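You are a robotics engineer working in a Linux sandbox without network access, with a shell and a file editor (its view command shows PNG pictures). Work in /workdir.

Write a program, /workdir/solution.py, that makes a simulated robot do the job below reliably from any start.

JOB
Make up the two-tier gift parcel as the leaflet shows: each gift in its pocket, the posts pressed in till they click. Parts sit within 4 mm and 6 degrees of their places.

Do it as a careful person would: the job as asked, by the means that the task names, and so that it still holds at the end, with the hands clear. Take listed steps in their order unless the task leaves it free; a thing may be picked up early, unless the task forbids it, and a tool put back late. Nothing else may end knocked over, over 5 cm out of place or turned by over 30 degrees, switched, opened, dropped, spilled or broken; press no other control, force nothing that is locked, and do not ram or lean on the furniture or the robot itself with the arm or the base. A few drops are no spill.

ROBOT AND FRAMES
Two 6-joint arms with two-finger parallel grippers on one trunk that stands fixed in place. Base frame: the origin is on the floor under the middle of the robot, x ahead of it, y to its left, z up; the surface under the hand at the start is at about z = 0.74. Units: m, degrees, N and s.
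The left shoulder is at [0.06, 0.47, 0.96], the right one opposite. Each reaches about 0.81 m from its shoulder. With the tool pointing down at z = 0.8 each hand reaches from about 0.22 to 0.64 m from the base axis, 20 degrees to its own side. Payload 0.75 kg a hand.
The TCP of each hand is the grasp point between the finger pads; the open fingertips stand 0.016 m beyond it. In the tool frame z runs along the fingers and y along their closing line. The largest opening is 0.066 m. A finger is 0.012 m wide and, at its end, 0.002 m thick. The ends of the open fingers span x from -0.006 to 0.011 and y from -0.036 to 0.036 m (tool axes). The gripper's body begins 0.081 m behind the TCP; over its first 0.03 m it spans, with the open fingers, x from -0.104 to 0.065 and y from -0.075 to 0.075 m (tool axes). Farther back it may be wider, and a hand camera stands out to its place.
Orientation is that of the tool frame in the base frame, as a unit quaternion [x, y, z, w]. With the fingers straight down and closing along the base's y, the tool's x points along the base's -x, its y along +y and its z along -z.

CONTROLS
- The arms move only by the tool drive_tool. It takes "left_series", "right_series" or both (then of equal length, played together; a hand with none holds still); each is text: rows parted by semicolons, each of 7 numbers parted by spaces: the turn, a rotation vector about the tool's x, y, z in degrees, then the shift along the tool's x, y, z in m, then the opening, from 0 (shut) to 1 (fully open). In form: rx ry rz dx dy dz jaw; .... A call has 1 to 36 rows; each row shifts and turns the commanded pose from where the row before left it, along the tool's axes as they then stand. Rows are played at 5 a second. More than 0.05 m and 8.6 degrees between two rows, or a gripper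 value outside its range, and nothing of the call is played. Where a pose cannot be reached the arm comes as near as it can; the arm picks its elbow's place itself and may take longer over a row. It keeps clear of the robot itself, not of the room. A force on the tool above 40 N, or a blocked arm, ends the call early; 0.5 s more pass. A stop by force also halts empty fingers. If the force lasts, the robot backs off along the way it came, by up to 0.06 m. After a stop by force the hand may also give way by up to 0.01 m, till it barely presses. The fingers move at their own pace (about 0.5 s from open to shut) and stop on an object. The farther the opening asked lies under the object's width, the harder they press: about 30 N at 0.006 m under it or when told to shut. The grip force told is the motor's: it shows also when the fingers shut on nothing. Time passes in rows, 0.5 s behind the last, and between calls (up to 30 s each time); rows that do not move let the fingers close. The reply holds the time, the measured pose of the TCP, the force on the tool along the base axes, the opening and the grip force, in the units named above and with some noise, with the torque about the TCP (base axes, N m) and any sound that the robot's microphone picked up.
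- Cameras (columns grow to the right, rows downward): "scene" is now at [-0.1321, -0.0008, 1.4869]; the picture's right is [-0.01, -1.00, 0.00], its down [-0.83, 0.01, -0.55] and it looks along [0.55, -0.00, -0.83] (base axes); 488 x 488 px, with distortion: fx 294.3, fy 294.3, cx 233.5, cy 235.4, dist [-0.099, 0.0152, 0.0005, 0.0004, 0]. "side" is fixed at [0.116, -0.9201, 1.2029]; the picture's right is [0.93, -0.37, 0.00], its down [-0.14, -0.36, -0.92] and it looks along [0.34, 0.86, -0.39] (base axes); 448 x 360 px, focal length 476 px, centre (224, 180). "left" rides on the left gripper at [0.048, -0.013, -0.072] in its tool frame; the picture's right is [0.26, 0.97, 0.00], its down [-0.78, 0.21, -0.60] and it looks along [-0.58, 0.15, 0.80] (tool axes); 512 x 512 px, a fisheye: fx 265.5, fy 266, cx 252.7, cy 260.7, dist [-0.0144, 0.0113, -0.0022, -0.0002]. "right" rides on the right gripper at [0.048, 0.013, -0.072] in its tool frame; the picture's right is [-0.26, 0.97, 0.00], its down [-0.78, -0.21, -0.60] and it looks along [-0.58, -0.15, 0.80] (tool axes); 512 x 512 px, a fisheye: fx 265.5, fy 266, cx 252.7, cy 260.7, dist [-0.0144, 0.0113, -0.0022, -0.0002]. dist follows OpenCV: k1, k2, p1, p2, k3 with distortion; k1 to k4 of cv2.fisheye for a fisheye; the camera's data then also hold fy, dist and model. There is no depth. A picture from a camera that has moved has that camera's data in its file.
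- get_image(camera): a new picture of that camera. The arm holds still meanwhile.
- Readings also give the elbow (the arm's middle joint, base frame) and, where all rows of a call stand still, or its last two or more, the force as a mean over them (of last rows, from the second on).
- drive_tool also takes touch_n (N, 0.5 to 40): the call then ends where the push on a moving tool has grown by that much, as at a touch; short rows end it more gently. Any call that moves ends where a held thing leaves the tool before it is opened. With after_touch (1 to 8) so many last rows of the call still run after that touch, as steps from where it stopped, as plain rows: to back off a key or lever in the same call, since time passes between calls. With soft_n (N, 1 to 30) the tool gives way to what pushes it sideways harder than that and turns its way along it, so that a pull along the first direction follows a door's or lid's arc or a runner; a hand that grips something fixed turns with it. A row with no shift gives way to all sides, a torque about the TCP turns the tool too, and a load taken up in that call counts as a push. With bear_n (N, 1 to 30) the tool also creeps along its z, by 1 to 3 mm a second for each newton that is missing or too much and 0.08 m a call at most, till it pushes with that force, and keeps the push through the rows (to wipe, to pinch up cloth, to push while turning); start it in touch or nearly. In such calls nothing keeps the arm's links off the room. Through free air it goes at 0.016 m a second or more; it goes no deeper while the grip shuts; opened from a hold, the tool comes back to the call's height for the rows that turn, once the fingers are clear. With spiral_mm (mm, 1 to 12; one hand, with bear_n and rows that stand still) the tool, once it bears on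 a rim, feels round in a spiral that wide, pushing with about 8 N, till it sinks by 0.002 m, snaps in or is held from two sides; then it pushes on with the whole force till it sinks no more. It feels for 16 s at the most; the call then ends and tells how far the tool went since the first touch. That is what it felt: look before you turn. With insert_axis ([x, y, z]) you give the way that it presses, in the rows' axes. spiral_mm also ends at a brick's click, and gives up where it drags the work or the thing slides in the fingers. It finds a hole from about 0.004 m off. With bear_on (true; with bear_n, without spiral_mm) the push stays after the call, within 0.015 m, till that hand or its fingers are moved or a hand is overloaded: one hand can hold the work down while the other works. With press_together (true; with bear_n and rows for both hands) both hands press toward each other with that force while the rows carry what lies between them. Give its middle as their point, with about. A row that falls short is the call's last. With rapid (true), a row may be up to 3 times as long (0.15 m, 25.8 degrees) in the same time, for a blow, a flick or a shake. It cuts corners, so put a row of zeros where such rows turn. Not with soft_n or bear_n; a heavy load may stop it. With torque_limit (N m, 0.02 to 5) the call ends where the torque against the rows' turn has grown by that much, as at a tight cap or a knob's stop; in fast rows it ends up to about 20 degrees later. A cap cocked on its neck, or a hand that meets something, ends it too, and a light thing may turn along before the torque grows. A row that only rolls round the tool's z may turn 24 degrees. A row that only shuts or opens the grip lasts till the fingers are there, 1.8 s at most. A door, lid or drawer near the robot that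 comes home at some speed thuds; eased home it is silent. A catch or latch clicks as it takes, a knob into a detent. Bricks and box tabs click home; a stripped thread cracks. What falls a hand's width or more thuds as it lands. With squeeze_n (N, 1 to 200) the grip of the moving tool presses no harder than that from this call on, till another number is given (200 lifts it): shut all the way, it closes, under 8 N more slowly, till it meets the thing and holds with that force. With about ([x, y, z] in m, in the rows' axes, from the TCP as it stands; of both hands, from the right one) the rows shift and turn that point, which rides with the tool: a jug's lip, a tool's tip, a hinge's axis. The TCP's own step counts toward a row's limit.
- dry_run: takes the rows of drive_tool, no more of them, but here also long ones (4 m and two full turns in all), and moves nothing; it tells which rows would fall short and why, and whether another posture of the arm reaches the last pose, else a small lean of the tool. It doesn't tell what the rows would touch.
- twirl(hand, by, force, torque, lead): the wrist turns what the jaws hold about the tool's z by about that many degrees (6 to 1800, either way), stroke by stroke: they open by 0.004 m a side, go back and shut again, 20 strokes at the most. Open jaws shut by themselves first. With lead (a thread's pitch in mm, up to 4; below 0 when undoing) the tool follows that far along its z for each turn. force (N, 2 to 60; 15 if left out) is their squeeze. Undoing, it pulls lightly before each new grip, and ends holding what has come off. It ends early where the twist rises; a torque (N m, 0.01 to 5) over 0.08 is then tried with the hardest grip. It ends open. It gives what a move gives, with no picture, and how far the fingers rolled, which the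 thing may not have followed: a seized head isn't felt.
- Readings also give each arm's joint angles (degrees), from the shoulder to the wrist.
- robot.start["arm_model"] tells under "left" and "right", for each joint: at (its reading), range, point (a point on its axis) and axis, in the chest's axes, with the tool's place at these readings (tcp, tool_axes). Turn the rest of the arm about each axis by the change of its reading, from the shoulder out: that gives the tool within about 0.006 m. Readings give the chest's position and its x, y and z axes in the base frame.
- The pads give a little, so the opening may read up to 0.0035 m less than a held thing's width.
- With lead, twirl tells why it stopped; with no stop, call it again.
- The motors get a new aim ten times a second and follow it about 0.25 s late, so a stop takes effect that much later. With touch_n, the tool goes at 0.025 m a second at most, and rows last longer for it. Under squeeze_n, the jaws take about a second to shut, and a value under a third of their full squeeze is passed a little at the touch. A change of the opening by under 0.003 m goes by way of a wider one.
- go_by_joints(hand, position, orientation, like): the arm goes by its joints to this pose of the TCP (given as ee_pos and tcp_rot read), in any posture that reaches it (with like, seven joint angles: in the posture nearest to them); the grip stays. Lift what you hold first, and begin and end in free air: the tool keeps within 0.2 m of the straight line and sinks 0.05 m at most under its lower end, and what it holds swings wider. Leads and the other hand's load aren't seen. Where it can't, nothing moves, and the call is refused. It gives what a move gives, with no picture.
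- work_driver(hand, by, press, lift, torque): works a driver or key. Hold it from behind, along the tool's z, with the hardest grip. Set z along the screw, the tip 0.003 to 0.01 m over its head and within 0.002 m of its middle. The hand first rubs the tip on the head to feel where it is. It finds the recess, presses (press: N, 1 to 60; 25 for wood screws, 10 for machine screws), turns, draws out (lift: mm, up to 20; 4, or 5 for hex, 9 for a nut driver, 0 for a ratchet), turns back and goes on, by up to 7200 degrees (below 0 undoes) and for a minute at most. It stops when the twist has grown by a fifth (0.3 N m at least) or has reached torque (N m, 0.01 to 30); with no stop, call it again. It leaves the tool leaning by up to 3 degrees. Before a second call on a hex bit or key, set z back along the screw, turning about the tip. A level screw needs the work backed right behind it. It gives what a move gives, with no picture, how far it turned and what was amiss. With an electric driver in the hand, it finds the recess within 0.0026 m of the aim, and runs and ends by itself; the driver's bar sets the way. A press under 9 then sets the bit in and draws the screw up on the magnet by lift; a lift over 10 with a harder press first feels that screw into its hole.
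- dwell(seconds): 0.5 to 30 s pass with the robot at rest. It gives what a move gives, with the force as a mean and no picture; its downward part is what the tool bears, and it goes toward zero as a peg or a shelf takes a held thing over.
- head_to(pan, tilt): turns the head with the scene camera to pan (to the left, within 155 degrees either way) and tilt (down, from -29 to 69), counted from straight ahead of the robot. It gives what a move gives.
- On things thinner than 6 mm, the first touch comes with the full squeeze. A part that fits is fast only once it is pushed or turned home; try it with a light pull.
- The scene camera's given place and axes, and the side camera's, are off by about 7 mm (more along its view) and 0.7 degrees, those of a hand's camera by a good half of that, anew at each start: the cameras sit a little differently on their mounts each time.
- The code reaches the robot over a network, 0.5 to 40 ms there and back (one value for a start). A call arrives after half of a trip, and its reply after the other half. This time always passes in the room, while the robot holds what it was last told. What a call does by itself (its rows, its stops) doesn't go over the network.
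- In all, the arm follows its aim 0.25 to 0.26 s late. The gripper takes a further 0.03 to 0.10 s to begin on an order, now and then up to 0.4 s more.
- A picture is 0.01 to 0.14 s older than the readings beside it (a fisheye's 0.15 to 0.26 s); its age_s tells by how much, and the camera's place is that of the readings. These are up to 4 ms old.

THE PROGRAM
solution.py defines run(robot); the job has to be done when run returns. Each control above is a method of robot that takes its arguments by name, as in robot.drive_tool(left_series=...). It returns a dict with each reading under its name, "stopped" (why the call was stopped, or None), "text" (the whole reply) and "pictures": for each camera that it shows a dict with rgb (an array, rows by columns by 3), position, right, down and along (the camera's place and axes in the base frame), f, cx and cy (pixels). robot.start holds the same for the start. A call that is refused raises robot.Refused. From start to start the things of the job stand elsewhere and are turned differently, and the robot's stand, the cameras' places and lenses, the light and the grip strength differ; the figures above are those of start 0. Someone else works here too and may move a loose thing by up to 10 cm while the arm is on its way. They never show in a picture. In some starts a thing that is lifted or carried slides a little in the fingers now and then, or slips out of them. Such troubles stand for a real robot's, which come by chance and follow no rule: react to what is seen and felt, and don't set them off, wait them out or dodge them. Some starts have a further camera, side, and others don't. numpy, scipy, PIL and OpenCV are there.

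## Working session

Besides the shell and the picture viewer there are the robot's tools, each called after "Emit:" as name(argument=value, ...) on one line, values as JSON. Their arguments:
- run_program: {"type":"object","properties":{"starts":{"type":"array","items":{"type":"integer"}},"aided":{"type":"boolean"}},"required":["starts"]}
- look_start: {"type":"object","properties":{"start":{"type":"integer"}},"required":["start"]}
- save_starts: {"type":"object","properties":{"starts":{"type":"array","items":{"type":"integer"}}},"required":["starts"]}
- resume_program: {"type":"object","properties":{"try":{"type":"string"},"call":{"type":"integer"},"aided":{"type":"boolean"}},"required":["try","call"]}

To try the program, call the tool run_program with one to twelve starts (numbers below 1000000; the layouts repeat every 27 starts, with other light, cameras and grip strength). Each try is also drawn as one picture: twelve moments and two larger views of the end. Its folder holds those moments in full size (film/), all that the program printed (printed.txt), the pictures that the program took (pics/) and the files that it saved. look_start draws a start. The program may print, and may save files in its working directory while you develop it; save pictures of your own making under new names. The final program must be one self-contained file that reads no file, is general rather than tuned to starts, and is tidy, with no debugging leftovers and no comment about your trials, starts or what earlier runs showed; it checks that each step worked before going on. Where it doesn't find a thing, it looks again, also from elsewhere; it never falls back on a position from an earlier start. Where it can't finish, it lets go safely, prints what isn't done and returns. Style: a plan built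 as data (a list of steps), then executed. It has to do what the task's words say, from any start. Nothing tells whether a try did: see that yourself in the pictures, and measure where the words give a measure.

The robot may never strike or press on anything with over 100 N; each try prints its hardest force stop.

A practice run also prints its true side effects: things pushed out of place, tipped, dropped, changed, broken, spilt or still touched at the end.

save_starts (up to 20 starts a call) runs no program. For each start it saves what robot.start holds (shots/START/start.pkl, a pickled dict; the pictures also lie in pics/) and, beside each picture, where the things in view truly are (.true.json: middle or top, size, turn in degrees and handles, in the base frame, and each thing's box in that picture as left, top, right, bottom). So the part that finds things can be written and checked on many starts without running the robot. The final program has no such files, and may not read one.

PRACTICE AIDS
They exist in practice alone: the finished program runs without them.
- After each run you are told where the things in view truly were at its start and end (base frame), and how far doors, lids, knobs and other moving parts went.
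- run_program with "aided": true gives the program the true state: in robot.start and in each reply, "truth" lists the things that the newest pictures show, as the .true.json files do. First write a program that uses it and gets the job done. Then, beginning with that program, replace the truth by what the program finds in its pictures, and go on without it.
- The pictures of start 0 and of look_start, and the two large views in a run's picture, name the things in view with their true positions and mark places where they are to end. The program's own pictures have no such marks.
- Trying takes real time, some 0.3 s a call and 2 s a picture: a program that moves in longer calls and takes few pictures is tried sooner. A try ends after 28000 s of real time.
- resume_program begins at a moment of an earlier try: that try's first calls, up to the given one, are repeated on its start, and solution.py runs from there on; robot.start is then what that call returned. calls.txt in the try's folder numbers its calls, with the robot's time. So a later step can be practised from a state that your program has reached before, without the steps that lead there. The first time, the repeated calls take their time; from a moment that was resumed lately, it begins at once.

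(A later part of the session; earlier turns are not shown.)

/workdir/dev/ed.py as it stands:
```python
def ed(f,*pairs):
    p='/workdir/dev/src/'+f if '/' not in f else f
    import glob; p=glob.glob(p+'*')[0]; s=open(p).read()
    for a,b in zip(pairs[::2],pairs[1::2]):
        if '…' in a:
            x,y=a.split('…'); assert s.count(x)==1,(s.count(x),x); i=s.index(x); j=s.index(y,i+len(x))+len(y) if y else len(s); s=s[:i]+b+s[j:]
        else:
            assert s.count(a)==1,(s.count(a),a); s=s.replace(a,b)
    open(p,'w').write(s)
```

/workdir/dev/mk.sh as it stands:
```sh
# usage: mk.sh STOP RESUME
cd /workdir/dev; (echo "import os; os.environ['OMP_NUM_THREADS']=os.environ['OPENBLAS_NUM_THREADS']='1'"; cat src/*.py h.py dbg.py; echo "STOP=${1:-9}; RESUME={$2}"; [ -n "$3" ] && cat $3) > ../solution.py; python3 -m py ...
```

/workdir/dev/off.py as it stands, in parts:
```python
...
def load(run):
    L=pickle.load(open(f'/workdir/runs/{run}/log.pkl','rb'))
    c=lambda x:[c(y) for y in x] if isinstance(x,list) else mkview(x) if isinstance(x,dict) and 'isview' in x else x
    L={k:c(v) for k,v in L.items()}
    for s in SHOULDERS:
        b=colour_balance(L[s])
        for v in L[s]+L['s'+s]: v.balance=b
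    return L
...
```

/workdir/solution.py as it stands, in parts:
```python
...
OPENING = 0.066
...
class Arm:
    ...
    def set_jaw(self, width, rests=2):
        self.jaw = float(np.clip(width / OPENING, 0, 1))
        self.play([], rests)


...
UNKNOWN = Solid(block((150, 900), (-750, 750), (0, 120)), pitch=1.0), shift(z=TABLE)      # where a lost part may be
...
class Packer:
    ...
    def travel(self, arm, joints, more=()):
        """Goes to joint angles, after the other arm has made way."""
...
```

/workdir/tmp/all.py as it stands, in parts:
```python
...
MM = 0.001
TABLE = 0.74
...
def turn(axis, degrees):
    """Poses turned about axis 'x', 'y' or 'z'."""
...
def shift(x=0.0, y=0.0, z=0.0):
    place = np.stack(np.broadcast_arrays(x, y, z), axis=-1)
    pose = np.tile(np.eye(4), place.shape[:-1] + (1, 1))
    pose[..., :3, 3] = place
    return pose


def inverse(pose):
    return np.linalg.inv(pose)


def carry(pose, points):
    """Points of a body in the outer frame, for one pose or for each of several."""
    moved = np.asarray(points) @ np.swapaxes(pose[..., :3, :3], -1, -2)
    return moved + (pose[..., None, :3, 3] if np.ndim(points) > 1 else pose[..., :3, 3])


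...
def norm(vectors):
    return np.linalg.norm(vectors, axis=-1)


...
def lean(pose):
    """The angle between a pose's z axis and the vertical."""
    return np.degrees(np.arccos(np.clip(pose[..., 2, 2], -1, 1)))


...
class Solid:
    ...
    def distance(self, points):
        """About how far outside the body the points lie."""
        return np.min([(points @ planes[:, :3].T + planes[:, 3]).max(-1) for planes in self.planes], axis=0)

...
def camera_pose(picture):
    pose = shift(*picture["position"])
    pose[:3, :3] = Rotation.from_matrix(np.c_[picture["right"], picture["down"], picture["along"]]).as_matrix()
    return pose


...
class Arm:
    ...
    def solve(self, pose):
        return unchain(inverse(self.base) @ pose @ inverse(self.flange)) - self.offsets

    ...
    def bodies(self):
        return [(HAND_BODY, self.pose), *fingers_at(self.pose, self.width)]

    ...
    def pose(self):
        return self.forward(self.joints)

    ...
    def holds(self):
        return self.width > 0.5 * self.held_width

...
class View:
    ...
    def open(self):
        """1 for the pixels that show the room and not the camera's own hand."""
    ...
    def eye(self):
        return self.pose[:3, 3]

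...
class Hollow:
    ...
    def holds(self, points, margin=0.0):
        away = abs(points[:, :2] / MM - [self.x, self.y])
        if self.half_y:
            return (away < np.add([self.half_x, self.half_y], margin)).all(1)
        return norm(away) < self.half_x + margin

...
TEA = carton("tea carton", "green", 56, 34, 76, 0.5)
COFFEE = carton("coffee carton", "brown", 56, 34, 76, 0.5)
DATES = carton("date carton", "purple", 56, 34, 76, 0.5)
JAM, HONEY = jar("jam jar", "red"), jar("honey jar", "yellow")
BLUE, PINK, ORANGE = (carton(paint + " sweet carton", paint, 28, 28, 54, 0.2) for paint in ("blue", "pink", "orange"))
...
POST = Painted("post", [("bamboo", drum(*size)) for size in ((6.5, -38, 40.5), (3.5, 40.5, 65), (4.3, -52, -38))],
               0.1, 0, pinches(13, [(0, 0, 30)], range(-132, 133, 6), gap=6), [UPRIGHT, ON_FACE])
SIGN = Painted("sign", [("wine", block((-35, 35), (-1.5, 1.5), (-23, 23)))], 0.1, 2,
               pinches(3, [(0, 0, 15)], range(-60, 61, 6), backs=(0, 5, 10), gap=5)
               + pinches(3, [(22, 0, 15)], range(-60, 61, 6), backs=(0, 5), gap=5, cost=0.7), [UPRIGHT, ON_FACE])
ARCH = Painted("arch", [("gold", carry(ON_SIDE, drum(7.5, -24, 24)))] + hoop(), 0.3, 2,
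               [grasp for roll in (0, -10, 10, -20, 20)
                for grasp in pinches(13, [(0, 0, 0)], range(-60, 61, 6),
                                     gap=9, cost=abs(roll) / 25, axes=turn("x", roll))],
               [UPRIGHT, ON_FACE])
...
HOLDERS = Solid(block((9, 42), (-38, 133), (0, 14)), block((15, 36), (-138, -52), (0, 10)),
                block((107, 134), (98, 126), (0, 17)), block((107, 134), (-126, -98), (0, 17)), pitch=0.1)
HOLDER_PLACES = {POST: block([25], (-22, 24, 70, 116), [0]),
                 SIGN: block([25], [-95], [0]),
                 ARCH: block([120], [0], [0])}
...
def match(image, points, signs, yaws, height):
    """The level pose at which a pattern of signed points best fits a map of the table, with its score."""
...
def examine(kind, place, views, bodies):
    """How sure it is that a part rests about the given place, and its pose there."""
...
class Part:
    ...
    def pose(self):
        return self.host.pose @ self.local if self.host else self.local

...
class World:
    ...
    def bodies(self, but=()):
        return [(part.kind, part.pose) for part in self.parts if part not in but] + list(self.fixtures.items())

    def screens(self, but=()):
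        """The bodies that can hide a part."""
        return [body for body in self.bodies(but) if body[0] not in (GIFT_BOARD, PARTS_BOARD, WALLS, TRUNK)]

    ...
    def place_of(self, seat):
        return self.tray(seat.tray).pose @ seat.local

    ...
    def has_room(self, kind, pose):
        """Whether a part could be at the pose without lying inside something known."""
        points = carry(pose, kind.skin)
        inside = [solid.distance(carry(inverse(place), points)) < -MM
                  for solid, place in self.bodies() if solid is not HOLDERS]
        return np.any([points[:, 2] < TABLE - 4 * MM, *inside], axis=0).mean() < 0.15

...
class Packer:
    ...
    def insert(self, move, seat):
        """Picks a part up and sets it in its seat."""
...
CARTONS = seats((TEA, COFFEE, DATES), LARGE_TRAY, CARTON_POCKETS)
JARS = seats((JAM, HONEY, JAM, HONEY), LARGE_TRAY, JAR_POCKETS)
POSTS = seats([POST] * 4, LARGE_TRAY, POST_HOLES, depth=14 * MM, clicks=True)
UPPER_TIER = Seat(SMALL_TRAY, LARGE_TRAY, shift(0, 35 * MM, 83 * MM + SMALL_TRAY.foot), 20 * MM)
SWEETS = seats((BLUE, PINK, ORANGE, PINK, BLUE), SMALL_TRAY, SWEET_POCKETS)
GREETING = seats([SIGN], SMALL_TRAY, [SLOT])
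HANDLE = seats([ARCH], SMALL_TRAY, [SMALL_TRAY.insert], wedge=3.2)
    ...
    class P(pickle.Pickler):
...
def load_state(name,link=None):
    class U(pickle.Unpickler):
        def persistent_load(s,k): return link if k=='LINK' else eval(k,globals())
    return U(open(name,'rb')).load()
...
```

```bash
cd /workdir/dev; cat > /tmp/t.py <<'EOF'
import sys; sys.path.insert(0,'/workdir/dev')
from off import *
import json,off
for ns in (94,96,99),(137,139,141):
    A=0;b=0
    for n in ns:
        T=camera_pose(json.load(open('/workdir/runs/049_start179/pics/%03d_left.json'%n)))@turn('x',18); P=np.eye(3)-np.outer(T[:3,2],T[:3,2]); A=A+P; b=b+P@T[:3,3]
    print(np.linalg.solve(A,b))
W,V=load_state('/workdir/tmp/rp.pkl'); W.parts=W.parts[:2]; S=W.screens(); pl=carry(W.fixtures[HOLDERS],HOLDER_PLACES[SIGN][0])
for k in SIGN,JAM,COFFEE,DATES,PINK,ORANGE:
    R=[examine(k,pl+np.r_[np.random.randn(2)*.004,0],V,S) for i in range(10)]
    print(k.name,' '.join('%.2f/%.0f'%(s,lean(T)) if s else '0' for s,T in R))
EOF
python3 /tmp/t.py
```

```text
[0.32 0.49 0.78]
[0.3  0.49 0.82]
sign 0.80/1 0.81/1 0.53/1 0.80/1 0.55/1 0.54/1 0.81/1 0.54/0 0.54/1 0.81/1
jam jar 0.07/90 0.07/180 0.09/90 0.08/94 0.08/90 0.07/180 0.08/180 0.08/180 0.08/90 0.08/180
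coffee carton 0 0 0 0 0 0 0 0 0 0
date carton 0 0 0 0 0 0 0 0 0 0
pink sweet carton 0 0 0 0 0 0 0 0 0 0
orange sweet carton 0 0 0 0 0 0 0 0 0 0
```

```bash
cd /workdir/dev; cat > /tmp/t.py <<'EOF'
import sys; sys.path.insert(0,'/workdir/dev')
from off import *
W,V=load_state('/workdir/tmp/rp.pkl'); P=W.parts[2:]; W.parts=W.parts[:2]
for k in SIGN,POST,ARCH,BLUE,JAM,TEA:
    p=[p for p in P if p.kind is k][0]; print(k.name,'%.1f'%(p.pose[2,3]*1e3),[int(W.has_room(k,shift(z=-d*MM)@p.pose)) for d in(0,.3,.6,1,2,3,4,6,8)])
W.parts[1].local=W.parts[0].pose@UPPER_TIER.local
print([(s.kind.name,int(W.has_room(s.kind,W.place_of(s))),int(W.has_room(s.kind,shift(.002,.002,-.003)@W.place_of(s)))) for s in(CARTONS[0],JARS[0],POSTS[0],SWEETS[0],*GREETING,*HANDLE)])
EOF
python3 /tmp/t.py
```

```text
sign 768.4 [1, 0, 0, 0, 0, 0, 0, 0, 1]
post 798.8 [1, 1, 1, 1, 1, 1, 1, 1, 1]
arch 844.4 [1, 1, 1, 1, 1, 1, 1, 1, 1]
blue sweet carton 766.4 [1, 1, 1, 1, 1, 1, 1, 1, 0]
jam jar 775.8 [1, 1, 1, 1, 1, 1, 1, 1, 1]
tea carton 785.2 [1, 1, 1, 1, 1, 1, 1, 0, 0]
[('tea carton', 0, 0), ('jam jar', 1, 1), ('post', 0, 0), ('blue sweet carton', 0, 0), ('sign', 0, 0), ('arch', 1, 1)]
```

```bash
cd /workdir/dev; cat > e1.py <<'EOF'
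from ed import ed
ed('c_','    def surface(self, pitch):','''    def contains(self, points):
        return self.distance(points) < -MM

    def surface(self, pitch):''')
ed('f_','''    def outline(self, eye):
        def at_height''','''    def contains(self, points):
        return super().contains(points) & ~np.any([hollow.holds(points, 3) for hollow in self.hollows], axis=0)

    def outline(self, eye):
        def at_height''')
ed('h_','        """Whether a part could be at the pose…','''        """Whether a part could be at the pose, or a little higher, without lying inside something known."""
        points = carry(shift(z=4 * MM) @ pose, kind.skin)
        inside = [solid.contains(carry(inverse(at), points)) for solid, at in self.bodies() if solid is not HOLDERS]
        return np.any([points[:, 2] < TABLE, *inside], axis=0).mean() < 0.15
''')
EOF
python3 e1.py; cat >> /tmp/t.py <<'EOF'
W.parts+=P
print('duplicates',[(p.kind.name[:4],sum(W.has_room(p.kind,shift(*np.random.randn(3)*.0015)@p.pose) for i in range(30))) for p in P])
EOF
python3 /tmp/t.py | sed 's/np.int64//g'
cat > /tmp/m.py <<'EOF'
import glob,re,collections,numpy as np
D=collections.defaultdict(list)
for f in glob.glob('/workdir/runs/04[27]_start*/out.txt'):
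    for l in open(f,errors='ignore'):
        m=re.match(r'  (sits|refit) ([a-z ]+) (\d+) ([\d.]+) \[(.*?)\]',l)
        if m:
            v=np.array(m[5].split(),float); D[m[1],m[2].replace(' sweet carton',''),'1' if m[3]=='1' else 'n'].append((float(m[4]),np.linalg.norm(v[:3])))
for k in sorted(D):
    a=np.array(D[k])
    if k[0]=='sits' and k[2]=='n' or k[0]=='refit' and k[2]=='1' and 'tray' not in k[1]: print(*k,len(a),'low',np.sort(a[:,0])[:4],'off',np.sort(a[:,1])[-3:].round(1))
EOF
python3 /tmp/m.py
```

```text
sign 768.4 [1, 1, 1, 1, 1, 1, 1, 0, 0]
post 798.8 [1, 1, 1, 1, 1, 1, 1, 1, 1]
arch 844.4 [1, 1, 1, 1, 1, 1, 1, 1, 1]
blue sweet carton 766.4 [1, 1, 1, 1, 1, 1, 1, 1, 0]
jam jar 775.8 [1, 1, 1, 1, 1, 1, 1, 1, 1]
tea carton 785.2 [1, 1, 1, 1, 1, 1, 1, 1, 1]
[('tea carton', 1, 1), ('jam jar', 1, 1), ('post', 1, 1), ('blue sweet carton', 1, 1), ('sign', 1, 1), ('arch', 1, 1)]
duplicates [('coff', (0)), ('tea ', (0)), ('pink', (0)), ('oran', (0)), ('post', (0)), ('post', (0)), ('post', (0)), ('post', (0)), ('blue', (0)), ('date', (0)), ('pink', (0)), ('sign', (21)), ('hone', (0)), ('jam ', (0)), ('arch', (0)), ('hone', (0)), ('blue', (0)), ('jam ', (0))]
refit arch 1 29 low [0.39 0.41 0.42 0.42] off [2.2 2.3 4.2]
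refit blue 1 73 low [0.   0.   0.16 0.2 ] off [2.8 3.7 3.8]
refit coffee carton 1 52 low [0.26 0.34 0.35 0.37] off [7.4 7.7 9.4]
refit date carton 1 38 low [0.33 0.63 0.7  0.7 ] off [1.7 1.9 2.7]
refit honey jar 1 59 low [0.23 0.25 0.26 0.26] off [2.4 2.4 2.9]
refit jam jar 1 59 low [0.   0.23 0.23 0.24] off [2.5 2.5 2.5]
refit orange 1 28 low [0.   0.   0.12 0.19] off [2.2 3.  3.6]
refit pink 1 70 low [0.   0.   0.31 0.37] off [2.2 2.6 3.6]
refit post 1 112 low [0.27 0.33 0.34 0.35] off [2.  2.4 2.5]
refit sign 1 36 low [0.57 0.58 0.6  0.6 ] off [2.1 2.4 2.5]
refit tea carton 1 39 low [0.   0.55 0.65 0.67] off [1.8 2.9 4.2]
sits arch n 36 low [0.15 0.15 0.43 0.43] off [ 8.5 18.6 18.6]
sits blue n 75 low [0.37 0.43 0.47 0.48] off [2.1 2.1 2.2]
sits coffee carton n 37 low [0.21 0.56 0.57 0.62] off [2.8 8.5 8.5]
sits date carton n 36 low [0.5  0.53 0.73 0.73] off [2.8 3.1 3.5]
sits honey jar n 56 low [0.2  0.35 0.38 0.38] off [3.1 3.2 3.3]
sits jam jar n 54 low [0.13 0.13 0.28 0.4 ] off [2.4 2.8 2.9]
sits orange n 30 low [0.27 0.35 0.37 0.43] off [2.6 2.6 3. ]
sits pink n 71 low [0.35 0.36 0.38 0.39] off [2.2 2.4 2.7]
sits post n 80 low [0.31 0.33 0.35 0.36] off [2.  2.3 2.8]
sits sign n 36 low [0.2  0.32 0.4  0.46] off [3.9 4.1 4.5]
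sits tea carton n 31 low [0.26 0.28 0.37 0.44] off [2.3 2.3 2.7]
```

```bash
cd /workdir/runs; head -c 500 049_start165/calls.txt; echo; grep -n -a -i "left the tool\|stopped\|thud" 049_start16[57]/calls.txt | cut -c1-200; grep -a -c "left the tool\|slipped" 04[27]_*/out.txt 03[0-9]_*/out.txt | grep -v ":0"; grep -a -h "^Could.*\(left the tool\|slipped\)" 04[27]_*/out.txt 03[0-9]_*/out.txt 02[0-9]_*/out.txt | cut -c1-110; ls 049_start165/pics/*.png | sed 's/.*\///; s/.png//; s/_left/L/; s/_right/R/' | sed -n '108,165p' | tr '\n' ' '
```

```text
1 0.8 s go_by_joints
2 3.9 s drive_tool
3 4.7 s go_by_joints
4 7.6 s drive_tool
5 8.7 s head_to
6 8.7 s get_image
7 12.1 s drive_tool
8 12.2 s get_image
9 17.4 s drive_tool
10 17.4 s get_image
11 25.2 s drive_tool
12 25.2 s get_image
13 31.6 s drive_tool
14 31.6 s get_image
15 35.4 s drive_tool
16 35.4 s get_image
17 40.7 s drive_tool
18 40.7 s get_image
19 48.5 s drive_tool
20 50.3 s drive_tool
21 50.3 s get_image
22 57.1 s drive_tool
23 57.1 s get_image
24 60.0 s drive_tool
25 60.0 s get_image
042_start126/out.txt:1
047_start150/out.txt:2
031_start10/out.txt:1
036_start90/out.txt:1
039_start114/out.txt:1
Could not put the jars in the front row: stopped in row 9 (left hand): the held thing left the tool; the comma
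Could not set the large tray within reach: the large tray has slipped out of the fingers.
Could not put the sweets in the small tray: stopped in row 8 (left hand): the held thing left the tool; the co
Could not put the jars in the front row: stopped in row 8 (left hand): the held thing left the tool; the comma
549L 551L 552R 579R 582R 589R 592L 594L 595R 619R 622R 624R 627L 629L 633R 646L 648L 650L 652L 654L 656L 659L 661L 664R 666R 668R 670R 672R 674R 677L 679L 683R 685R 688L 690L 693R 700R 704L 705R 729R 732L 739L 762L 764L 771L 792L 794L 803L 821L 823L 830L 851L 853L 861L 879L 882R 889R 893L 
```

```bash
cd /workdir/runs/049_start165/pics; sed -n '632,646p' ../calls.txt | tr '\n' ';'; python3 -c "
import cv2,numpy as np
cv2.imwrite('/workdir/tmp/m.png',np.hstack([cv2.resize(cv2.imread(n+'_right.png'),(400,400),interpolation=cv2.INTER_AREA) for n in('633','666','693')]))"
```

```text
632 1118.8 s drive_tool;633 1118.9 s get_image;634 1125.8 s drive_tool;635 1132.1 s drive_tool;636 1132.1 s get_image;637 1137.7 s drive_tool;638 1137.8 s get_image;639 1144.9 s drive_tool;640 1148.9 s drive_tool;641 1148.9 s get_image;642 1149.9 s drive_tool;643 1152.0 s drive_tool;644 1153.2 s drive_tool;645 1154.7 s drive_tool;646 1156.8 s drive_tool;
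```

View /workdir/tmp/m.png

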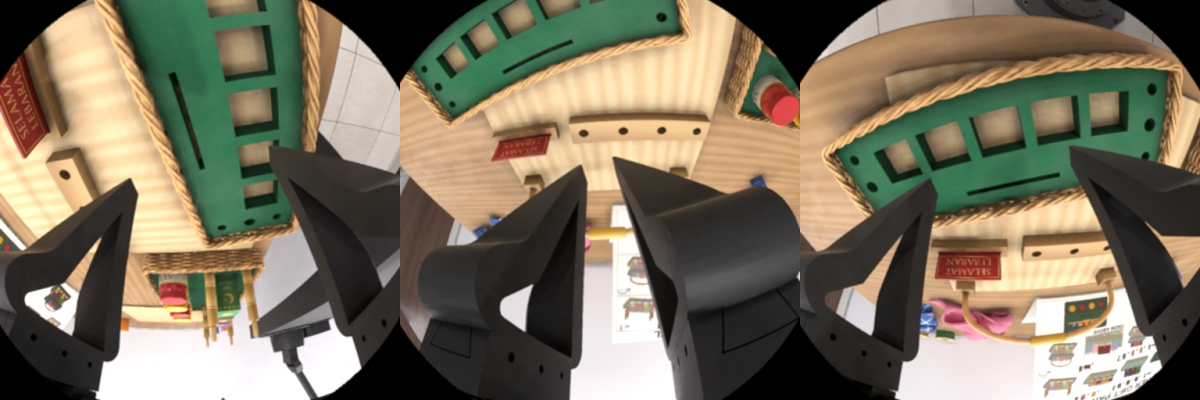

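```bash
cd /workdir/dev; cat > e1.py <<'EOF'
from ed import ed
ed('j_','                self.travel(arm, joints, [UNKNOWN])\n','                arm.set_jaw(OPENING, rests=0)\n                self.travel(arm, joints, [UNKNOWN])\n')
EOF
python3 e1.py; python3 fin.py | head -3; cp ../solution.py final_051.py; sh mk.sh 99 ""; python3 fk.py 042_start123:751 3 2>&1 | tail -4
```

```text
2266 lines; long []
debug []
unused ['_', 'run']
042_start123:751 calls 70 5s [ -87.  -22.   27.  -29.   25. -102.] [ 62.  47. 106.  45. 109.  87.] [] []
3 calls 513 38s [-84. -22.  26. -69.  20. -89.] [ 75.  64. 144.  34. 112. 158.] [] []
```

Emit:
run_program(starts=[200,202,209,210,213,215,216,218,223,228,231,234])

```text
start 200: the program ran to its end; ended at 1398 s after 847 calls; force stops 0; side effects: none; picture: runs/051_start200/film.png
truly, at the start (base frame, m): large rattan tray middle [0.489, -0.001, 0.756], turned -10.0 degrees; tea carton middle [0.479, 0.509, 0.778], turned 165.0 degrees; coffee carton middle [0.392, 0.518, 0.778], turned 1.0 degrees; date carton middle [0.704, 0.423, 0.757], turned 91.0 degrees; small jam jar middle [0.394, 0.349, 0.776], turned 88.0 degrees; small honey jar middle [0.553, 0.234, 0.776], turned -176.0 degrees; small jam jar middle [0.7, 0.291, 0.768], turned -124.0 degrees; small honey jar middle [0.481, 0.17, 0.776], turned -144.0 degrees; small rattan tray middle [0.387, -0.3, 0.764], turned -90.0 degrees; sweet carton middle [0.384, 0.411, 0.775], turned -17.0 degrees; sweet carton middle [0.605, 0.18, 0.775], turned 69.0 degrees; sweet carton middle [0.673, 0.494, 0.767], turned 112.0 degrees; sweet carton middle [0.449, 0.287, 0.775], turned -72.0 degrees; sweet carton middle [0.608, 0.243, 0.775], turned -123.0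 degrees; greeting sign middle [0.507, -0.395, 0.771], turned -90.0 degrees; rattan arch middle [0.602, -0.3, 0.8], turned -90.0 degrees
truly, at the end (base frame, m): large rattan tray middle [0.388, -0.003, 0.756], turned -91.0 degrees; tea carton middle [0.422, 0.062, 0.784], turned 90.0 degrees; coffee carton middle [0.423, -0.004, 0.784], turned -90.0 degrees; date carton middle [0.423, -0.07, 0.784], turned 90.0 degrees; small jam jar middle [0.339, -0.033, 0.774], turned -13.0 degrees; small honey jar middle [0.34, 0.029, 0.774], turned 168.0 degrees; small jam jar middle [0.341, 0.086, 0.774], turned -150.0 degrees; small honey jar middle [0.339, -0.093, 0.774], turned -158.0 degrees; small rattan tray middle [0.423, -0.004, 0.86], turned -90.0 degrees; sweet carton middle [0.436, -0.08, 0.877], turned 91.0 degrees; sweet carton middle [0.436, 0.034, 0.877], turned 0.0 degrees; sweet carton middle [0.436, -0.005, 0.877], turned 1.0 degrees; sweet carton middle [0.435, -0.041, 0.877], turned -179.0 degrees; sweet carton middle [0.436, 0.071, 0.877], turned 180.0 degrees; greeting sign middle [0.392, -0.003, 0.873], turned -90.0 degrees; rattan arch middle [0.423, -0.003, 0.902], turned -90.0 degrees

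start 202: the program ran to its end; ended at 1442 s after 809 calls; force stops 0; side effects: none; picture: runs/051_start202/film.png
truly, at the start (base frame, m): large rattan tray middle [0.463, 0.031, 0.756], turned 169.0 degrees; tea carton middle [0.654, 0.293, 0.784], turned -151.0 degrees; coffee carton middle [0.71, 0.353, 0.757], turned -117.0 degrees; date carton middle [0.562, 0.252, 0.786], turned 116.0 degrees; small jam jar middle [0.37, 0.455, 0.772], turned 141.0 degrees; small honey jar middle [0.486, 0.233, 0.776], turned 115.0 degrees; small jam jar middle [0.587, 0.493, 0.768], turned -137.0 degrees; small honey jar middle [0.354, 0.273, 0.776], turned 175.0 degrees; small rattan tray middle [0.379, -0.389, 0.764], turned 74.0 degrees; sweet carton middle [0.541, 0.338, 0.775], turned 146.0 degrees; sweet carton middle [0.474, 0.307, 0.775], turned 27.0 degrees; sweet carton middle [0.378, 0.353, 0.775], turned -73.0 degrees; sweet carton middle [0.584, 0.388, 0.775], turned 156.0 degrees; sweet carton middle [0.487, 0.487, 0.754], turned 2.0 degrees; greeting sign middle [0.506, -0.387, 0.771], turned -91.0 degrees; rattan arch middle [0.603, -0.294, 0.8], turned -91.0 degrees
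truly, at the end (base frame, m): large rattan tray middle [0.423, 0.031, 0.756], turned -179.0 degrees; tea carton middle [0.49, -0.005, 0.784], turned -180.0 degrees; coffee carton middle [0.425, -0.005, 0.784], turned -179.0 degrees; date carton middle [0.357, -0.006, 0.784], turned -179.0 degrees; small jam jar middle [0.392, 0.079, 0.774], turned 19.0 degrees; small honey jar middle [0.332, 0.077, 0.774], turned 13.0 degrees; small jam jar middle [0.514, 0.079, 0.774], turned -176.0 degrees; small honey jar middle [0.453, 0.079, 0.774], turned 175.0 degrees; small rattan tray middle [0.424, -0.005, 0.86], turned -179.0 degrees; sweet carton middle [0.501, -0.016, 0.877], turned -180.0 degrees; sweet carton middle [0.464, -0.017, 0.877], turned -89.0 degrees; sweet carton middle [0.426, -0.018, 0.877], turned 91.0 degrees; sweet carton middle [0.387, -0.018, 0.877], turned -179.0 degrees; sweet carton middle [0.349, -0.019, 0.877], turned -89.0 degrees; greeting sign middle [0.425, 0.024, 0.873], turned -179.0 degrees; rattan arch middle [0.425, -0.005, 0.902], turned -179.0 degrees

start 209: the program ran to its end; ended at 1299 s after 782 calls; force stops 0; side effects: none; picture: runs/051_start209/film.png
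truly, at the start (base frame, m): large rattan tray middle [0.436, -0.098, 0.756], turned -94.0 degrees; tea carton middle [0.589, 0.024, 0.778], turned -2.0 degrees; coffee carton middle [0.749, 0.244, 0.778], turned 31.0 degrees; date carton middle [0.545, 0.274, 0.786], turned 145.0 degrees; small jam jar middle [0.363, 0.288, 0.776], turned -71.0 degrees; small honey jar middle [0.304, 0.384, 0.768], turned -96.0 degrees; small jam jar middle [0.295, 0.005, 0.768], turned 171.0 degrees; small honey jar middle [0.441, 0.307, 0.776], turned -155.0 degrees; small rattan tray middle [0.333, -0.498, 0.764], turned 100.0 degrees; sweet carton middle [0.498, 0.403, 0.767], turned 137.0 degrees; sweet carton middle [0.546, 0.101, 0.775], turned 2.0 degrees; sweet carton middle [0.279, 0.244, 0.775], turned -6.0 degrees; sweet carton middle [0.283, 0.169, 0.775], turned -1.0 degrees; sweet carton middle [0.36, 0.222, 0.775], turned -117.0 degrees; greeting sign middle [0.457, -0.495, 0.771], turned -90.0 degrees; rattan arch middle [0.552, -0.4, 0.8], turned -90.0 degrees
truly, at the end (base frame, m): large rattan tray middle [0.331, -0.076, 0.756], turned -90.0 degrees; tea carton middle [0.365, -0.009, 0.784], turned -90.0 degrees; coffee carton middle [0.366, -0.076, 0.784], turned 91.0 degrees; date carton middle [0.367, -0.143, 0.784], turned 91.0 degrees; small jam jar middle [0.282, 0.014, 0.774], turned -69.0 degrees; small honey jar middle [0.283, -0.046, 0.774], turned -120.0 degrees; small jam jar middle [0.285, -0.106, 0.774], turned -167.0 degrees; small honey jar middle [0.285, -0.167, 0.774], turned -145.0 degrees; small rattan tray middle [0.366, -0.076, 0.86], turned -89.0 degrees; sweet carton middle [0.379, -0.152, 0.877], turned -89.0 degrees; sweet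 carton middle [0.378, -0.038, 0.877], turned -90.0 degrees; sweet carton middle [0.379, -0.077, 0.877], turned 1.0 degrees; sweet carton middle [0.379, -0.115, 0.877], turned 91.0 degrees; sweet carton middle [0.376, 0.0, 0.877], turned -179.0 degrees; greeting sign middle [0.335, -0.076, 0.873], turned 91.0 degrees; rattan arch middle [0.366, -0.076, 0.902], turned -89.0 degrees

start 210: the program ran to its end; ended at 1325 s after 802 calls; force stops 0; side effects: none; picture: runs/051_start210/film.png
truly, at the start (base frame, m): large rattan tray middle [0.484, 0.006, 0.756], turned -92.0 degrees; tea carton middle [0.634, 0.12, 0.778], turned 171.0 degrees; coffee carton middle [0.436, 0.235, 0.786], turned 51.0 degrees; date carton middle [0.617, 0.364, 0.786], turned -4.0 degrees; small jam jar middle [0.631, 0.285, 0.776], turned 17.0 degrees; small honey jar middle [0.564, 0.492, 0.768], turned -99.0 degrees; small jam jar middle [0.302, 0.073, 0.768], turned -16.0 degrees; small honey jar middle [0.363, 0.493, 0.768], turned -44.0 degrees; small rattan tray middle [0.387, -0.3, 0.764], turned -90.0 degrees; sweet carton middle [0.318, -0.093, 0.767], turned 22.0 degrees; sweet carton middle [0.32, 0.148, 0.767], turned -145.0 degrees; sweet carton middle [0.487, 0.377, 0.775], turned 20.0 degrees; sweet carton middle [0.543, 0.355, 0.775], turned -30.0 degrees; sweet carton middle [0.686, 0.49, 0.767], turned -103.0 degrees; greeting sign middle [0.507, -0.395, 0.771], turned -90.0 degrees; rattan arch middle [0.602, -0.3, 0.8], turned -90.0 degrees
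truly, at the end (base frame, m): large rattan tray middle [0.381, -0.007, 0.756], turned -90.0 degrees; tea carton middle [0.416, 0.058, 0.784], turned 90.0 degrees; coffee carton middle [0.417, -0.008, 0.784], turned -90.0 degrees; date carton middle [0.417, -0.074, 0.784], turned -90.0 degrees; small jam jar middle [0.333, 0.082, 0.774], turned -47.0 degrees; small honey jar middle [0.334, -0.098, 0.774], turned -146.0 degrees; small jam jar middle [0.332, -0.037, 0.774], turned -93.0 degrees; small honey jar middle [0.334, 0.021, 0.774], turned -95.0 degrees; small rattan tray middle [0.417, -0.006, 0.86], turned -89.0 degrees; sweet carton middle [0.43, -0.083, 0.877], turned -179.0 degrees; sweet carton middle [0.428, 0.032, 0.877], turned -179.0 degrees; sweet carton middle [0.429, -0.006, 0.877], turned -90.0 degrees; sweet carton middle [0.429, -0.045, 0.877], turned -90.0 degrees; sweet carton middle [0.428, 0.07, 0.877], turned -179.0 degrees; greeting sign middle [0.387, -0.006, 0.873], turned -89.0 degrees; rattan arch middle [0.416, -0.006, 0.902], turned -89.0 degrees

start 213: the program ran to its end; ended at 1468 s after 877 calls; force stops 0; side effects: none; picture: runs/051_start213/film.png
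truly, at the start (base frame, m): large rattan tray middle [0.482, -0.095, 0.756], turned -90.0 degrees; tea carton middle [0.698, 0.307, 0.778], turned -5.0 degrees; coffee carton middle [0.618, 0.015, 0.778], turned 60.0 degrees; date carton middle [0.37, 0.172, 0.786], turned -62.0 degrees; small jam jar middle [0.482, 0.399, 0.768], turned -94.0 degrees; small honey jar middle [0.417, 0.288, 0.776], turned 30.0 degrees; small jam jar middle [0.3, 0.109, 0.772], turned -84.0 degrees; small honey jar middle [0.698, 0.247, 0.768], turned -169.0 degrees; small rattan tray middle [0.395, -0.382, 0.764], turned -96.0 degrees; sweet carton middle [0.322, -0.02, 0.767], turned 131.0 degrees; sweet carton middle [0.443, 0.176, 0.775], turned 8.0 degrees; sweet carton middle [0.678, 0.172, 0.767], turned -100.0 degrees; sweet carton middle [0.529, 0.243, 0.775], turned 88.0 degrees; sweet carton middle [0.505, 0.33, 0.775], turned 81.0 degrees; greeting sign middle [0.507, -0.495, 0.771], turned -90.0 degrees; rattan arch middle [0.602, -0.4, 0.8], turned -90.0 degrees
truly, at the end (base frame, m): large rattan tray middle [0.38, -0.077, 0.756], turned -90.0 degrees; tea carton middle [0.414, -0.01, 0.784], turned -89.0 degrees; coffee carton middle [0.416, -0.077, 0.784], turned 91.0 degrees; date carton middle [0.415, -0.144, 0.784], turned 90.0 degrees; small jam jar middle [0.332, 0.012, 0.774], turned 154.0 degrees; small honey jar middle [0.332, -0.047, 0.774], turned 50.0 degrees; small jam jar middle [0.331, -0.106, 0.774], turned 126.0 degrees; small honey jar middle [0.332, -0.169, 0.774], turned -168.0 degrees; small rattan tray middle [0.415, -0.076, 0.86], turned -89.0 degrees; sweet carton middle [0.426, -0.001, 0.877], turned -179.0 degrees; sweet carton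 middle [0.427, -0.038, 0.877], turned 1.0 degrees; sweet carton middle [0.428, -0.077, 0.877], turned -179.0 degrees; sweet carton middle [0.427, -0.115, 0.877], turned 91.0 degrees; sweet carton middle [0.428, -0.151, 0.877], turned 90.0 degrees; greeting sign middle [0.385, -0.076, 0.873], turned 91.0 degrees; rattan arch middle [0.415, -0.076, 0.902], turned -89.0 degrees

start 215: the program ran to its end; ended at 1413 s after 862 calls; force stops 0; side effects: none; picture: runs/051_start215/film.png
truly, at the start (base frame, m): large rattan tray middle [0.481, -0.085, 0.756], turned -96.0 degrees; tea carton middle [0.653, 0.311, 0.757], turned -71.0 degrees; coffee carton middle [0.315, -0.063, 0.778], turned -39.0 degrees; date carton middle [0.651, 0.18, 0.778], turned -11.0 degrees; small jam jar middle [0.542, 0.199, 0.776], turned -43.0 degrees; small honey jar middle [0.29, 0.356, 0.772], turned -64.0 degrees; small jam jar middle [0.392, 0.293, 0.776], turned -90.0 degrees; small honey jar middle [0.44, 0.411, 0.768], turned 41.0 degrees; small rattan tray middle [0.35, -0.465, 0.764], turned 83.0 degrees; sweet carton middle [0.426, 0.142, 0.775], turned 24.0 degrees; sweet carton middle [0.473, 0.237, 0.775], turned 150.0 degrees; sweet carton middle [0.489, 0.372, 0.754], turned 176.0 degrees; sweet carton middle [0.285, 0.088, 0.775], turned 136.0 degrees; sweet carton middle [0.321, 0.16, 0.775], turned 177.0 degrees; greeting sign middle [0.461, -0.494, 0.771], turned -89.0 degrees; rattan arch middle [0.554, -0.397, 0.8], turned -89.0 degrees
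truly, at the end (base frame, m): large rattan tray middle [0.339, -0.064, 0.756], turned -91.0 degrees; tea carton middle [0.375, 0.001, 0.784], turned -91.0 degrees; coffee carton middle [0.374, -0.064, 0.784], turned -91.0 degrees; date carton middle [0.373, -0.131, 0.784], turned -91.0 degrees; small jam jar middle [0.291, -0.094, 0.774], turned -83.0 degrees; small honey jar middle [0.29, -0.154, 0.774], turned 170.0 degrees; small jam jar middle [0.293, 0.026, 0.774], turned -127.0 degrees; small honey jar middle [0.292, -0.035, 0.774], turned -82.0 degrees; small rattan tray middle [0.374, -0.064, 0.86], turned -90.0 degrees; sweet carton middle [0.387, 0.011, 0.877], turned 0.0 degrees; sweet carton middle [0.386, -0.103, 0.877], turned -90.0 degrees; sweet carton middle [0.386, -0.064, 0.877], turned 0.0 degrees; sweet carton middle [0.386, -0.026, 0.877], turned -179.0 degrees; sweet carton middle [0.385, -0.141, 0.877], turned 180.0 degrees; greeting sign middle [0.344, -0.064, 0.873], turned 90.0 degrees; rattan arch middle [0.374, -0.064, 0.902], turned -90.0 degrees

start 216: the program ran to its end; ended at 1498 s after 873 calls; force stops 0; side effects: none; picture: runs/051_start216/film.png
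truly, at the start (base frame, m): large rattan tray middle [0.446, -0.027, 0.756], turned -170.0 degrees; tea carton middle [0.454, 0.386, 0.786], turned -160.0 degrees; coffee carton middle [0.624, 0.412, 0.786], turned -115.0 degrees; date carton middle [0.643, 0.003, 0.778], turned 113.0 degrees; small jam jar middle [0.323, 0.382, 0.776], turned -34.0 degrees; small honey jar middle [0.541, 0.338, 0.776], turned -92.0 degrees; small jam jar middle [0.304, 0.18, 0.772], turned -174.0 degrees; small honey jar middle [0.657, 0.321, 0.773], turned -38.0 degrees; small rattan tray middle [0.359, -0.36, 0.764], turned -100.0 degrees; sweet carton middle [0.583, 0.132, 0.754], turned -103.0 degrees; sweet carton middle [0.609, 0.501, 0.767], turned -110.0 degrees; sweet carton middle [0.348, 0.482, 0.754], turned 100.0 degrees; sweet carton middle [0.395, 0.246, 0.775], turned -91.0 degrees; sweet carton middle [0.526, 0.141, 0.767], turned 171.0 degrees; greeting sign middle [0.501, -0.399, 0.771], turned -86.0 degrees; rattan arch middle [0.589, -0.298, 0.8], turned -86.0 degrees
truly, at the end (base frame, m): large rattan tray middle [0.378, 0.001, 0.756], turned -90.0 degrees; tea carton middle [0.413, 0.067, 0.784], turned 91.0 degrees; coffee carton middle [0.413, 0.001, 0.784], turned 90.0 degrees; date carton middle [0.413, -0.066, 0.784], turned -90.0 degrees; small jam jar middle [0.33, -0.031, 0.774], turned -163.0 degrees; small honey jar middle [0.33, -0.09, 0.774], turned -122.0 degrees; small jam jar middle [0.329, 0.091, 0.774], turned -79.0 degrees; small honey jar middle [0.33, 0.03, 0.774], turned -66.0 degrees; small rattan tray middle [0.413, 0.001, 0.86], turned -90.0 degrees; sweet carton middle [0.426, 0.077, 0.877], turned 91.0 degrees; sweet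 carton middle [0.426, -0.038, 0.877], turned 180.0 degrees; sweet carton middle [0.425, 0.0, 0.877], turned -91.0 degrees; sweet carton middle [0.426, 0.039, 0.877], turned -179.0 degrees; sweet carton middle [0.426, -0.076, 0.877], turned -179.0 degrees; greeting sign middle [0.383, 0.002, 0.873], turned -89.0 degrees; rattan arch middle [0.414, 0.001, 0.902], turned -89.0 degrees

start 218: the program ran to its end; ended at 1420 s after 839 calls; force stops 0; side effects: none; picture: runs/051_start218/film.png
truly, at the start (base frame, m): large rattan tray middle [0.488, -0.112, 0.756], turned -161.0 degrees; tea carton middle [0.421, 0.089, 0.786], turned -76.0 degrees; coffee carton middle [0.367, 0.426, 0.778], turned 1.0 degrees; date carton middle [0.359, 0.183, 0.786], turned -144.0 degrees; small jam jar middle [0.442, 0.181, 0.776], turned -74.0 degrees; small honey jar middle [0.567, 0.394, 0.762], turned 7.0 degrees; small jam jar middle [0.492, 0.381, 0.768], turned 53.0 degrees; small honey jar middle [0.601, 0.085, 0.776], turned -88.0 degrees; small rattan tray middle [0.394, -0.455, 0.764], turned 88.0 degrees; sweet carton middle [0.511, 0.193, 0.775], turned -33.0 degrees; sweet carton middle [0.428, 0.306, 0.775], turned -48.0 degrees; sweet carton middle [0.485, 0.255, 0.775], turned -79.0 degrees; sweet carton middle [0.583, 0.155, 0.775], turned -74.0 degrees; sweet carton middle [0.675, 0.063, 0.767], turned -123.0 degrees; greeting sign middle [0.507, -0.495, 0.771], turned -90.0 degrees; rattan arch middle [0.602, -0.4, 0.8], turned -90.0 degrees
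truly, at the end (base frame, m): large rattan tray middle [0.39, -0.066, 0.756], turned -89.0 degrees; tea carton middle [0.423, 0.001, 0.784], turned -89.0 degrees; coffee carton middle [0.426, -0.066, 0.784], turned 91.0 degrees; date carton middle [0.425, -0.131, 0.784], turned 90.0 degrees; small jam jar middle [0.342, -0.096, 0.774], turned -87.0 degrees; small honey jar middle [0.341, -0.036, 0.774], turned -63.0 degrees; small jam jar middle [0.341, 0.023, 0.774], turned 25.0 degrees; small honey jar middle [0.343, -0.158, 0.774], turned -141.0 degrees; small rattan tray middle [0.425, -0.066, 0.86], turned -89.0 degrees; sweet carton middle [0.438, -0.142, 0.877], turned -89.0 degrees; sweet carton middle [0.438, -0.105, 0.877], turned 2.0 degrees; sweet carton middle [0.438, -0.067, 0.877], turned 1.0 degrees; sweet carton middle [0.437, -0.029, 0.877], turned -179.0 degrees; sweet carton middle [0.436, 0.01, 0.877], turned -179.0 degrees; greeting sign middle [0.395, -0.066, 0.873], turned 91.0 degrees; rattan arch middle [0.425, -0.067, 0.902], turned -88.0 degrees

start 223: the program ran to its end; ended at 1207 s after 722 calls; force stops 0; side effects: none; picture: runs/051_start223/film.png
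truly, at the start (base frame, m): large rattan tray middle [0.515, -0.022, 0.756], turned -170.0 degrees; tea carton middle [0.345, 0.37, 0.786], turned 162.0 degrees; coffee carton middle [0.365, 0.252, 0.786], turned 13.0 degrees; date carton middle [0.555, 0.285, 0.786], turned 145.0 degrees; small jam jar middle [0.529, 0.359, 0.776], turned -151.0 degrees; small honey jar middle [0.497, 0.137, 0.768], turned 89.0 degrees; small jam jar middle [0.492, 0.489, 0.768], turned 103.0 degrees; small honey jar middle [0.361, 0.157, 0.772], turned 30.0 degrees; small rattan tray middle [0.385, -0.317, 0.764], turned 75.0 degrees; sweet carton middle [0.594, 0.415, 0.775], turned -126.0 degrees; sweet carton middle [0.636, 0.321, 0.775], turned 152.0 degrees; sweet carton middle [0.504, 0.427, 0.775], turned -147.0 degrees; sweet carton middle [0.491, 0.291, 0.775], turned -61.0 degrees; sweet carton middle [0.612, 0.134, 0.767], turned -6.0 degrees; greeting sign middle [0.507, -0.395, 0.771], turned -90.0 degrees; rattan arch middle [0.602, -0.3, 0.8], turned -90.0 degrees
truly, at the end (base frame, m): large rattan tray middle [0.428, 0.005, 0.756], turned -180.0 degrees; tea carton middle [0.495, -0.031, 0.784], turned 0.0 degrees; coffee carton middle [0.429, -0.031, 0.784], turned -180.0 degrees; date carton middle [0.362, -0.031, 0.784], turned -180.0 degrees; small jam jar middle [0.52, 0.052, 0.774], turned -159.0 degrees; small honey jar middle [0.46, 0.051, 0.774], turned 101.0 degrees; small jam jar middle [0.398, 0.051, 0.774], turned -84.0 degrees; small honey jar middle [0.338, 0.051, 0.774], turned 72.0 degrees; small rattan tray middle [0.429, -0.031, 0.86], turned -180.0 degrees; sweet carton middle [0.506, -0.044, 0.877], turned 90.0 degrees; sweet carton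 middle [0.466, -0.044, 0.877], turned 90.0 degrees; sweet carton middle [0.429, -0.044, 0.877], turned 0.0 degrees; sweet carton middle [0.391, -0.045, 0.877], turned -180.0 degrees; sweet carton middle [0.352, -0.045, 0.877], turned 0.0 degrees; greeting sign middle [0.429, -0.001, 0.873], turned -180.0 degrees; rattan arch middle [0.429, -0.032, 0.902], turned -180.0 degrees

start 228: the program ran to its end; ended at 1486 s after 871 calls; force stops 0; side effects: none; picture: runs/051_start228/film.png
truly, at the start (base frame, m): large rattan tray middle [0.549, 0.094, 0.756], turned 170.0 degrees; tea carton middle [0.471, 0.262, 0.786], turned -162.0 degrees; coffee carton middle [0.564, 0.338, 0.786], turned 158.0 degrees; date carton middle [0.685, 0.254, 0.786], turned -177.0 degrees; small jam jar middle [0.398, 0.425, 0.776], turned -163.0 degrees; small honey jar middle [0.669, 0.553, 0.768], turned -58.0 degrees; small jam jar middle [0.349, 0.103, 0.768], turned -176.0 degrees; small honey jar middle [0.591, 0.427, 0.776], turned 33.0 degrees; small rattan tray middle [0.435, -0.227, 0.764], turned -111.0 degrees; sweet carton middle [0.451, 0.538, 0.767], turned -113.0 degrees; sweet carton middle [0.559, 0.568, 0.767], turned 164.0 degrees; sweet carton middle [0.725, 0.417, 0.767], turned -131.0 degrees; sweet carton middle [0.358, 0.026, 0.767], turned -12.0 degrees; sweet carton middle [0.393, 0.531, 0.767], turned -56.0 degrees; greeting sign middle [0.557, -0.345, 0.771], turned -90.0 degrees; rattan arch middle [0.652, -0.25, 0.8], turned -90.0 degrees
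truly, at the end (base frame, m): large rattan tray middle [0.474, 0.023, 0.756], turned 179.0 degrees; tea carton middle [0.54, -0.013, 0.784], turned 180.0 degrees; coffee carton middle [0.473, -0.012, 0.784], turned 179.0 degrees; date carton middle [0.407, -0.011, 0.784], turned 179.0 degrees; small jam jar middle [0.446, 0.07, 0.774], turned 168.0 degrees; small honey jar middle [0.384, 0.073, 0.774], turned -126.0 degrees; small jam jar middle [0.566, 0.07, 0.774], turned 177.0 degrees; small honey jar middle [0.506, 0.069, 0.774], turned -25.0 degrees; small rattan tray middle [0.475, -0.012, 0.86], turned 180.0 degrees; sweet carton middle [0.4, -0.024, 0.877], turned 90.0 degrees; sweet carton middle [0.438, -0.024, 0.877], turned -90.0 degrees; sweet carton middle [0.474, -0.025, 0.877], turned -90.0 degrees; sweet carton middle [0.513, -0.025, 0.877], turned -179.0 degrees; sweet carton middle [0.55, -0.025, 0.877], turned -90.0 degrees; greeting sign middle [0.475, 0.018, 0.873], turned 179.0 degrees; rattan arch middle [0.475, -0.012, 0.902], turned 0.0 degrees

start 231: the program ran to its end; ended at 1465 s after 845 calls; force stops 0; side effects: none; picture: runs/051_start231/film.png
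truly, at the start (base frame, m): large rattan tray middle [0.486, -0.106, 0.756], turned -88.0 degrees; tea carton middle [0.5, 0.288, 0.786], turned -148.0 degrees; coffee carton middle [0.611, 0.175, 0.786], turned 86.0 degrees; date carton middle [0.335, -0.062, 0.778], turned 146.0 degrees; small jam jar middle [0.485, 0.372, 0.768], turned 92.0 degrees; small honey jar middle [0.63, 0.281, 0.776], turned 108.0 degrees; small jam jar middle [0.595, 0.098, 0.776], turned -23.0 degrees; small honey jar middle [0.34, 0.216, 0.776], turned -96.0 degrees; small rattan tray middle [0.383, -0.404, 0.764], turned -90.0 degrees; sweet carton middle [0.356, 0.099, 0.775], turned -56.0 degrees; sweet carton middle [0.682, 0.166, 0.767], turned 99.0 degrees; sweet carton middle [0.393, 0.285, 0.775], turned 167.0 degrees; sweet carton middle [0.392, 0.377, 0.767], turned -145.0 degrees; sweet carton middle [0.694, 0.402, 0.767], turned 177.0 degrees; greeting sign middle [0.504, -0.499, 0.771], turned -90.0 degrees; rattan arch middle [0.598, -0.403, 0.8], turned -90.0 degrees
truly, at the end (base frame, m): large rattan tray middle [0.387, -0.082, 0.756], turned -90.0 degrees; tea carton middle [0.423, -0.015, 0.784], turned 90.0 degrees; coffee carton middle [0.421, -0.081, 0.784], turned 90.0 degrees; date carton middle [0.421, -0.149, 0.784], turned -89.0 degrees; small jam jar middle [0.34, 0.007, 0.774], turned 56.0 degrees; small honey jar middle [0.339, -0.173, 0.774], turned 6.0 degrees; small jam jar middle [0.339, -0.113, 0.774], turned -39.0 degrees; small honey jar middle [0.338, -0.052, 0.774], turned -109.0 degrees; small rattan tray middle [0.422, -0.083, 0.86], turned -90.0 degrees; sweet carton middle [0.435, -0.158, 0.877], turned 180.0 degrees; sweet carton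 middle [0.436, -0.122, 0.877], turned 0.0 degrees; sweet carton middle [0.434, -0.084, 0.877], turned -90.0 degrees; sweet carton middle [0.436, -0.046, 0.877], turned 0.0 degrees; sweet carton middle [0.435, -0.007, 0.877], turned 92.0 degrees; greeting sign middle [0.391, -0.082, 0.873], turned 90.0 degrees; rattan arch middle [0.422, -0.083, 0.902], turned -90.0 degrees

start 234: the program ran to its end; ended at 1319 s after 807 calls; force stops 0; side effects: none; picture: runs/051_start234/film.png
truly, at the start (base frame, m): large rattan tray middle [0.422, -0.048, 0.756], turned -92.0 degrees; tea carton middle [0.368, 0.183, 0.786], turned -179.0 degrees; coffee carton middle [0.64, 0.218, 0.778], turned -19.0 degrees; date carton middle [0.314, 0.365, 0.786], turned -69.0 degrees; small jam jar middle [0.426, 0.437, 0.768], turned 3.0 degrees; small honey jar middle [0.529, 0.442, 0.768], turned 46.0 degrees; small jam jar middle [0.525, 0.339, 0.776], turned 146.0 degrees; small honey jar middle [0.547, 0.214, 0.776], turned -180.0 degrees; small rattan tray middle [0.321, -0.401, 0.764], turned -104.0 degrees; sweet carton middle [0.447, 0.322, 0.775], turned 70.0 degrees; sweet carton middle [0.387, 0.298, 0.775], turned 179.0 degrees; sweet carton middle [0.571, 0.059, 0.767], turned 71.0 degrees; sweet carton middle [0.63, 0.16, 0.754], turned -54.0 degrees; sweet carton middle [0.427, 0.245, 0.775], turned -31.0 degrees; greeting sign middle [0.457, -0.445, 0.771], turned -90.0 degrees; rattan arch middle [0.552, -0.35, 0.8], turned -90.0 degrees
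truly, at the end (base frame, m): large rattan tray middle [0.342, -0.01, 0.756], turned -92.0 degrees; tea carton middle [0.379, 0.055, 0.784], turned 89.0 degrees; coffee carton middle [0.376, -0.011, 0.784], turned -91.0 degrees; date carton middle [0.375, -0.078, 0.784], turned -92.0 degrees; small jam jar middle [0.298, 0.08, 0.774], turned -35.0 degrees; small honey jar middle [0.292, -0.098, 0.774], turned -16.0 degrees; small jam jar middle [0.294, -0.039, 0.774], turned 106.0 degrees; small honey jar middle [0.296, 0.022, 0.774], turned 77.0 degrees; small rattan tray middle [0.378, -0.012, 0.86], turned -92.0 degrees; sweet carton middle [0.393, 0.064, 0.877], turned -2.0 degrees; sweet carton middle [0.389, -0.051, 0.877], turned 87.0 degrees; sweet carton middle [0.391, -0.013, 0.877], turned -2.0 degrees; sweet carton middle [0.391, 0.025, 0.877], turned -92.0 degrees; sweet carton middle [0.387, -0.089, 0.877], turned 88.0 degrees; greeting sign middle [0.348, -0.011, 0.873], turned -92.0 degrees; rattan arch middle [0.378, -0.012, 0.902], turned -92.0 degrees
```

```bash
cd /workdir/dev; cp final_051.py ../solution.py; grep -a "^Could\|Traceback\|Error" ../runs/051_*/out.txt | sed 's/..\/runs\/051_start//; s/\/out.txt//' | cut -c1-150
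```

```text
202:Could not put the sweets in the small tray: the orange sweet carton has moved.
216:Could not put the sweets in the small tray: no way is found to bring the blue sweet carton to its place.
228:Could not set the arch in its holes: the arch does not sit in its place.
231:Could not put the jars in the front row: stopped in row 9 (left hand): the held thing left the tool; the commanded pose is now the measured one.
```

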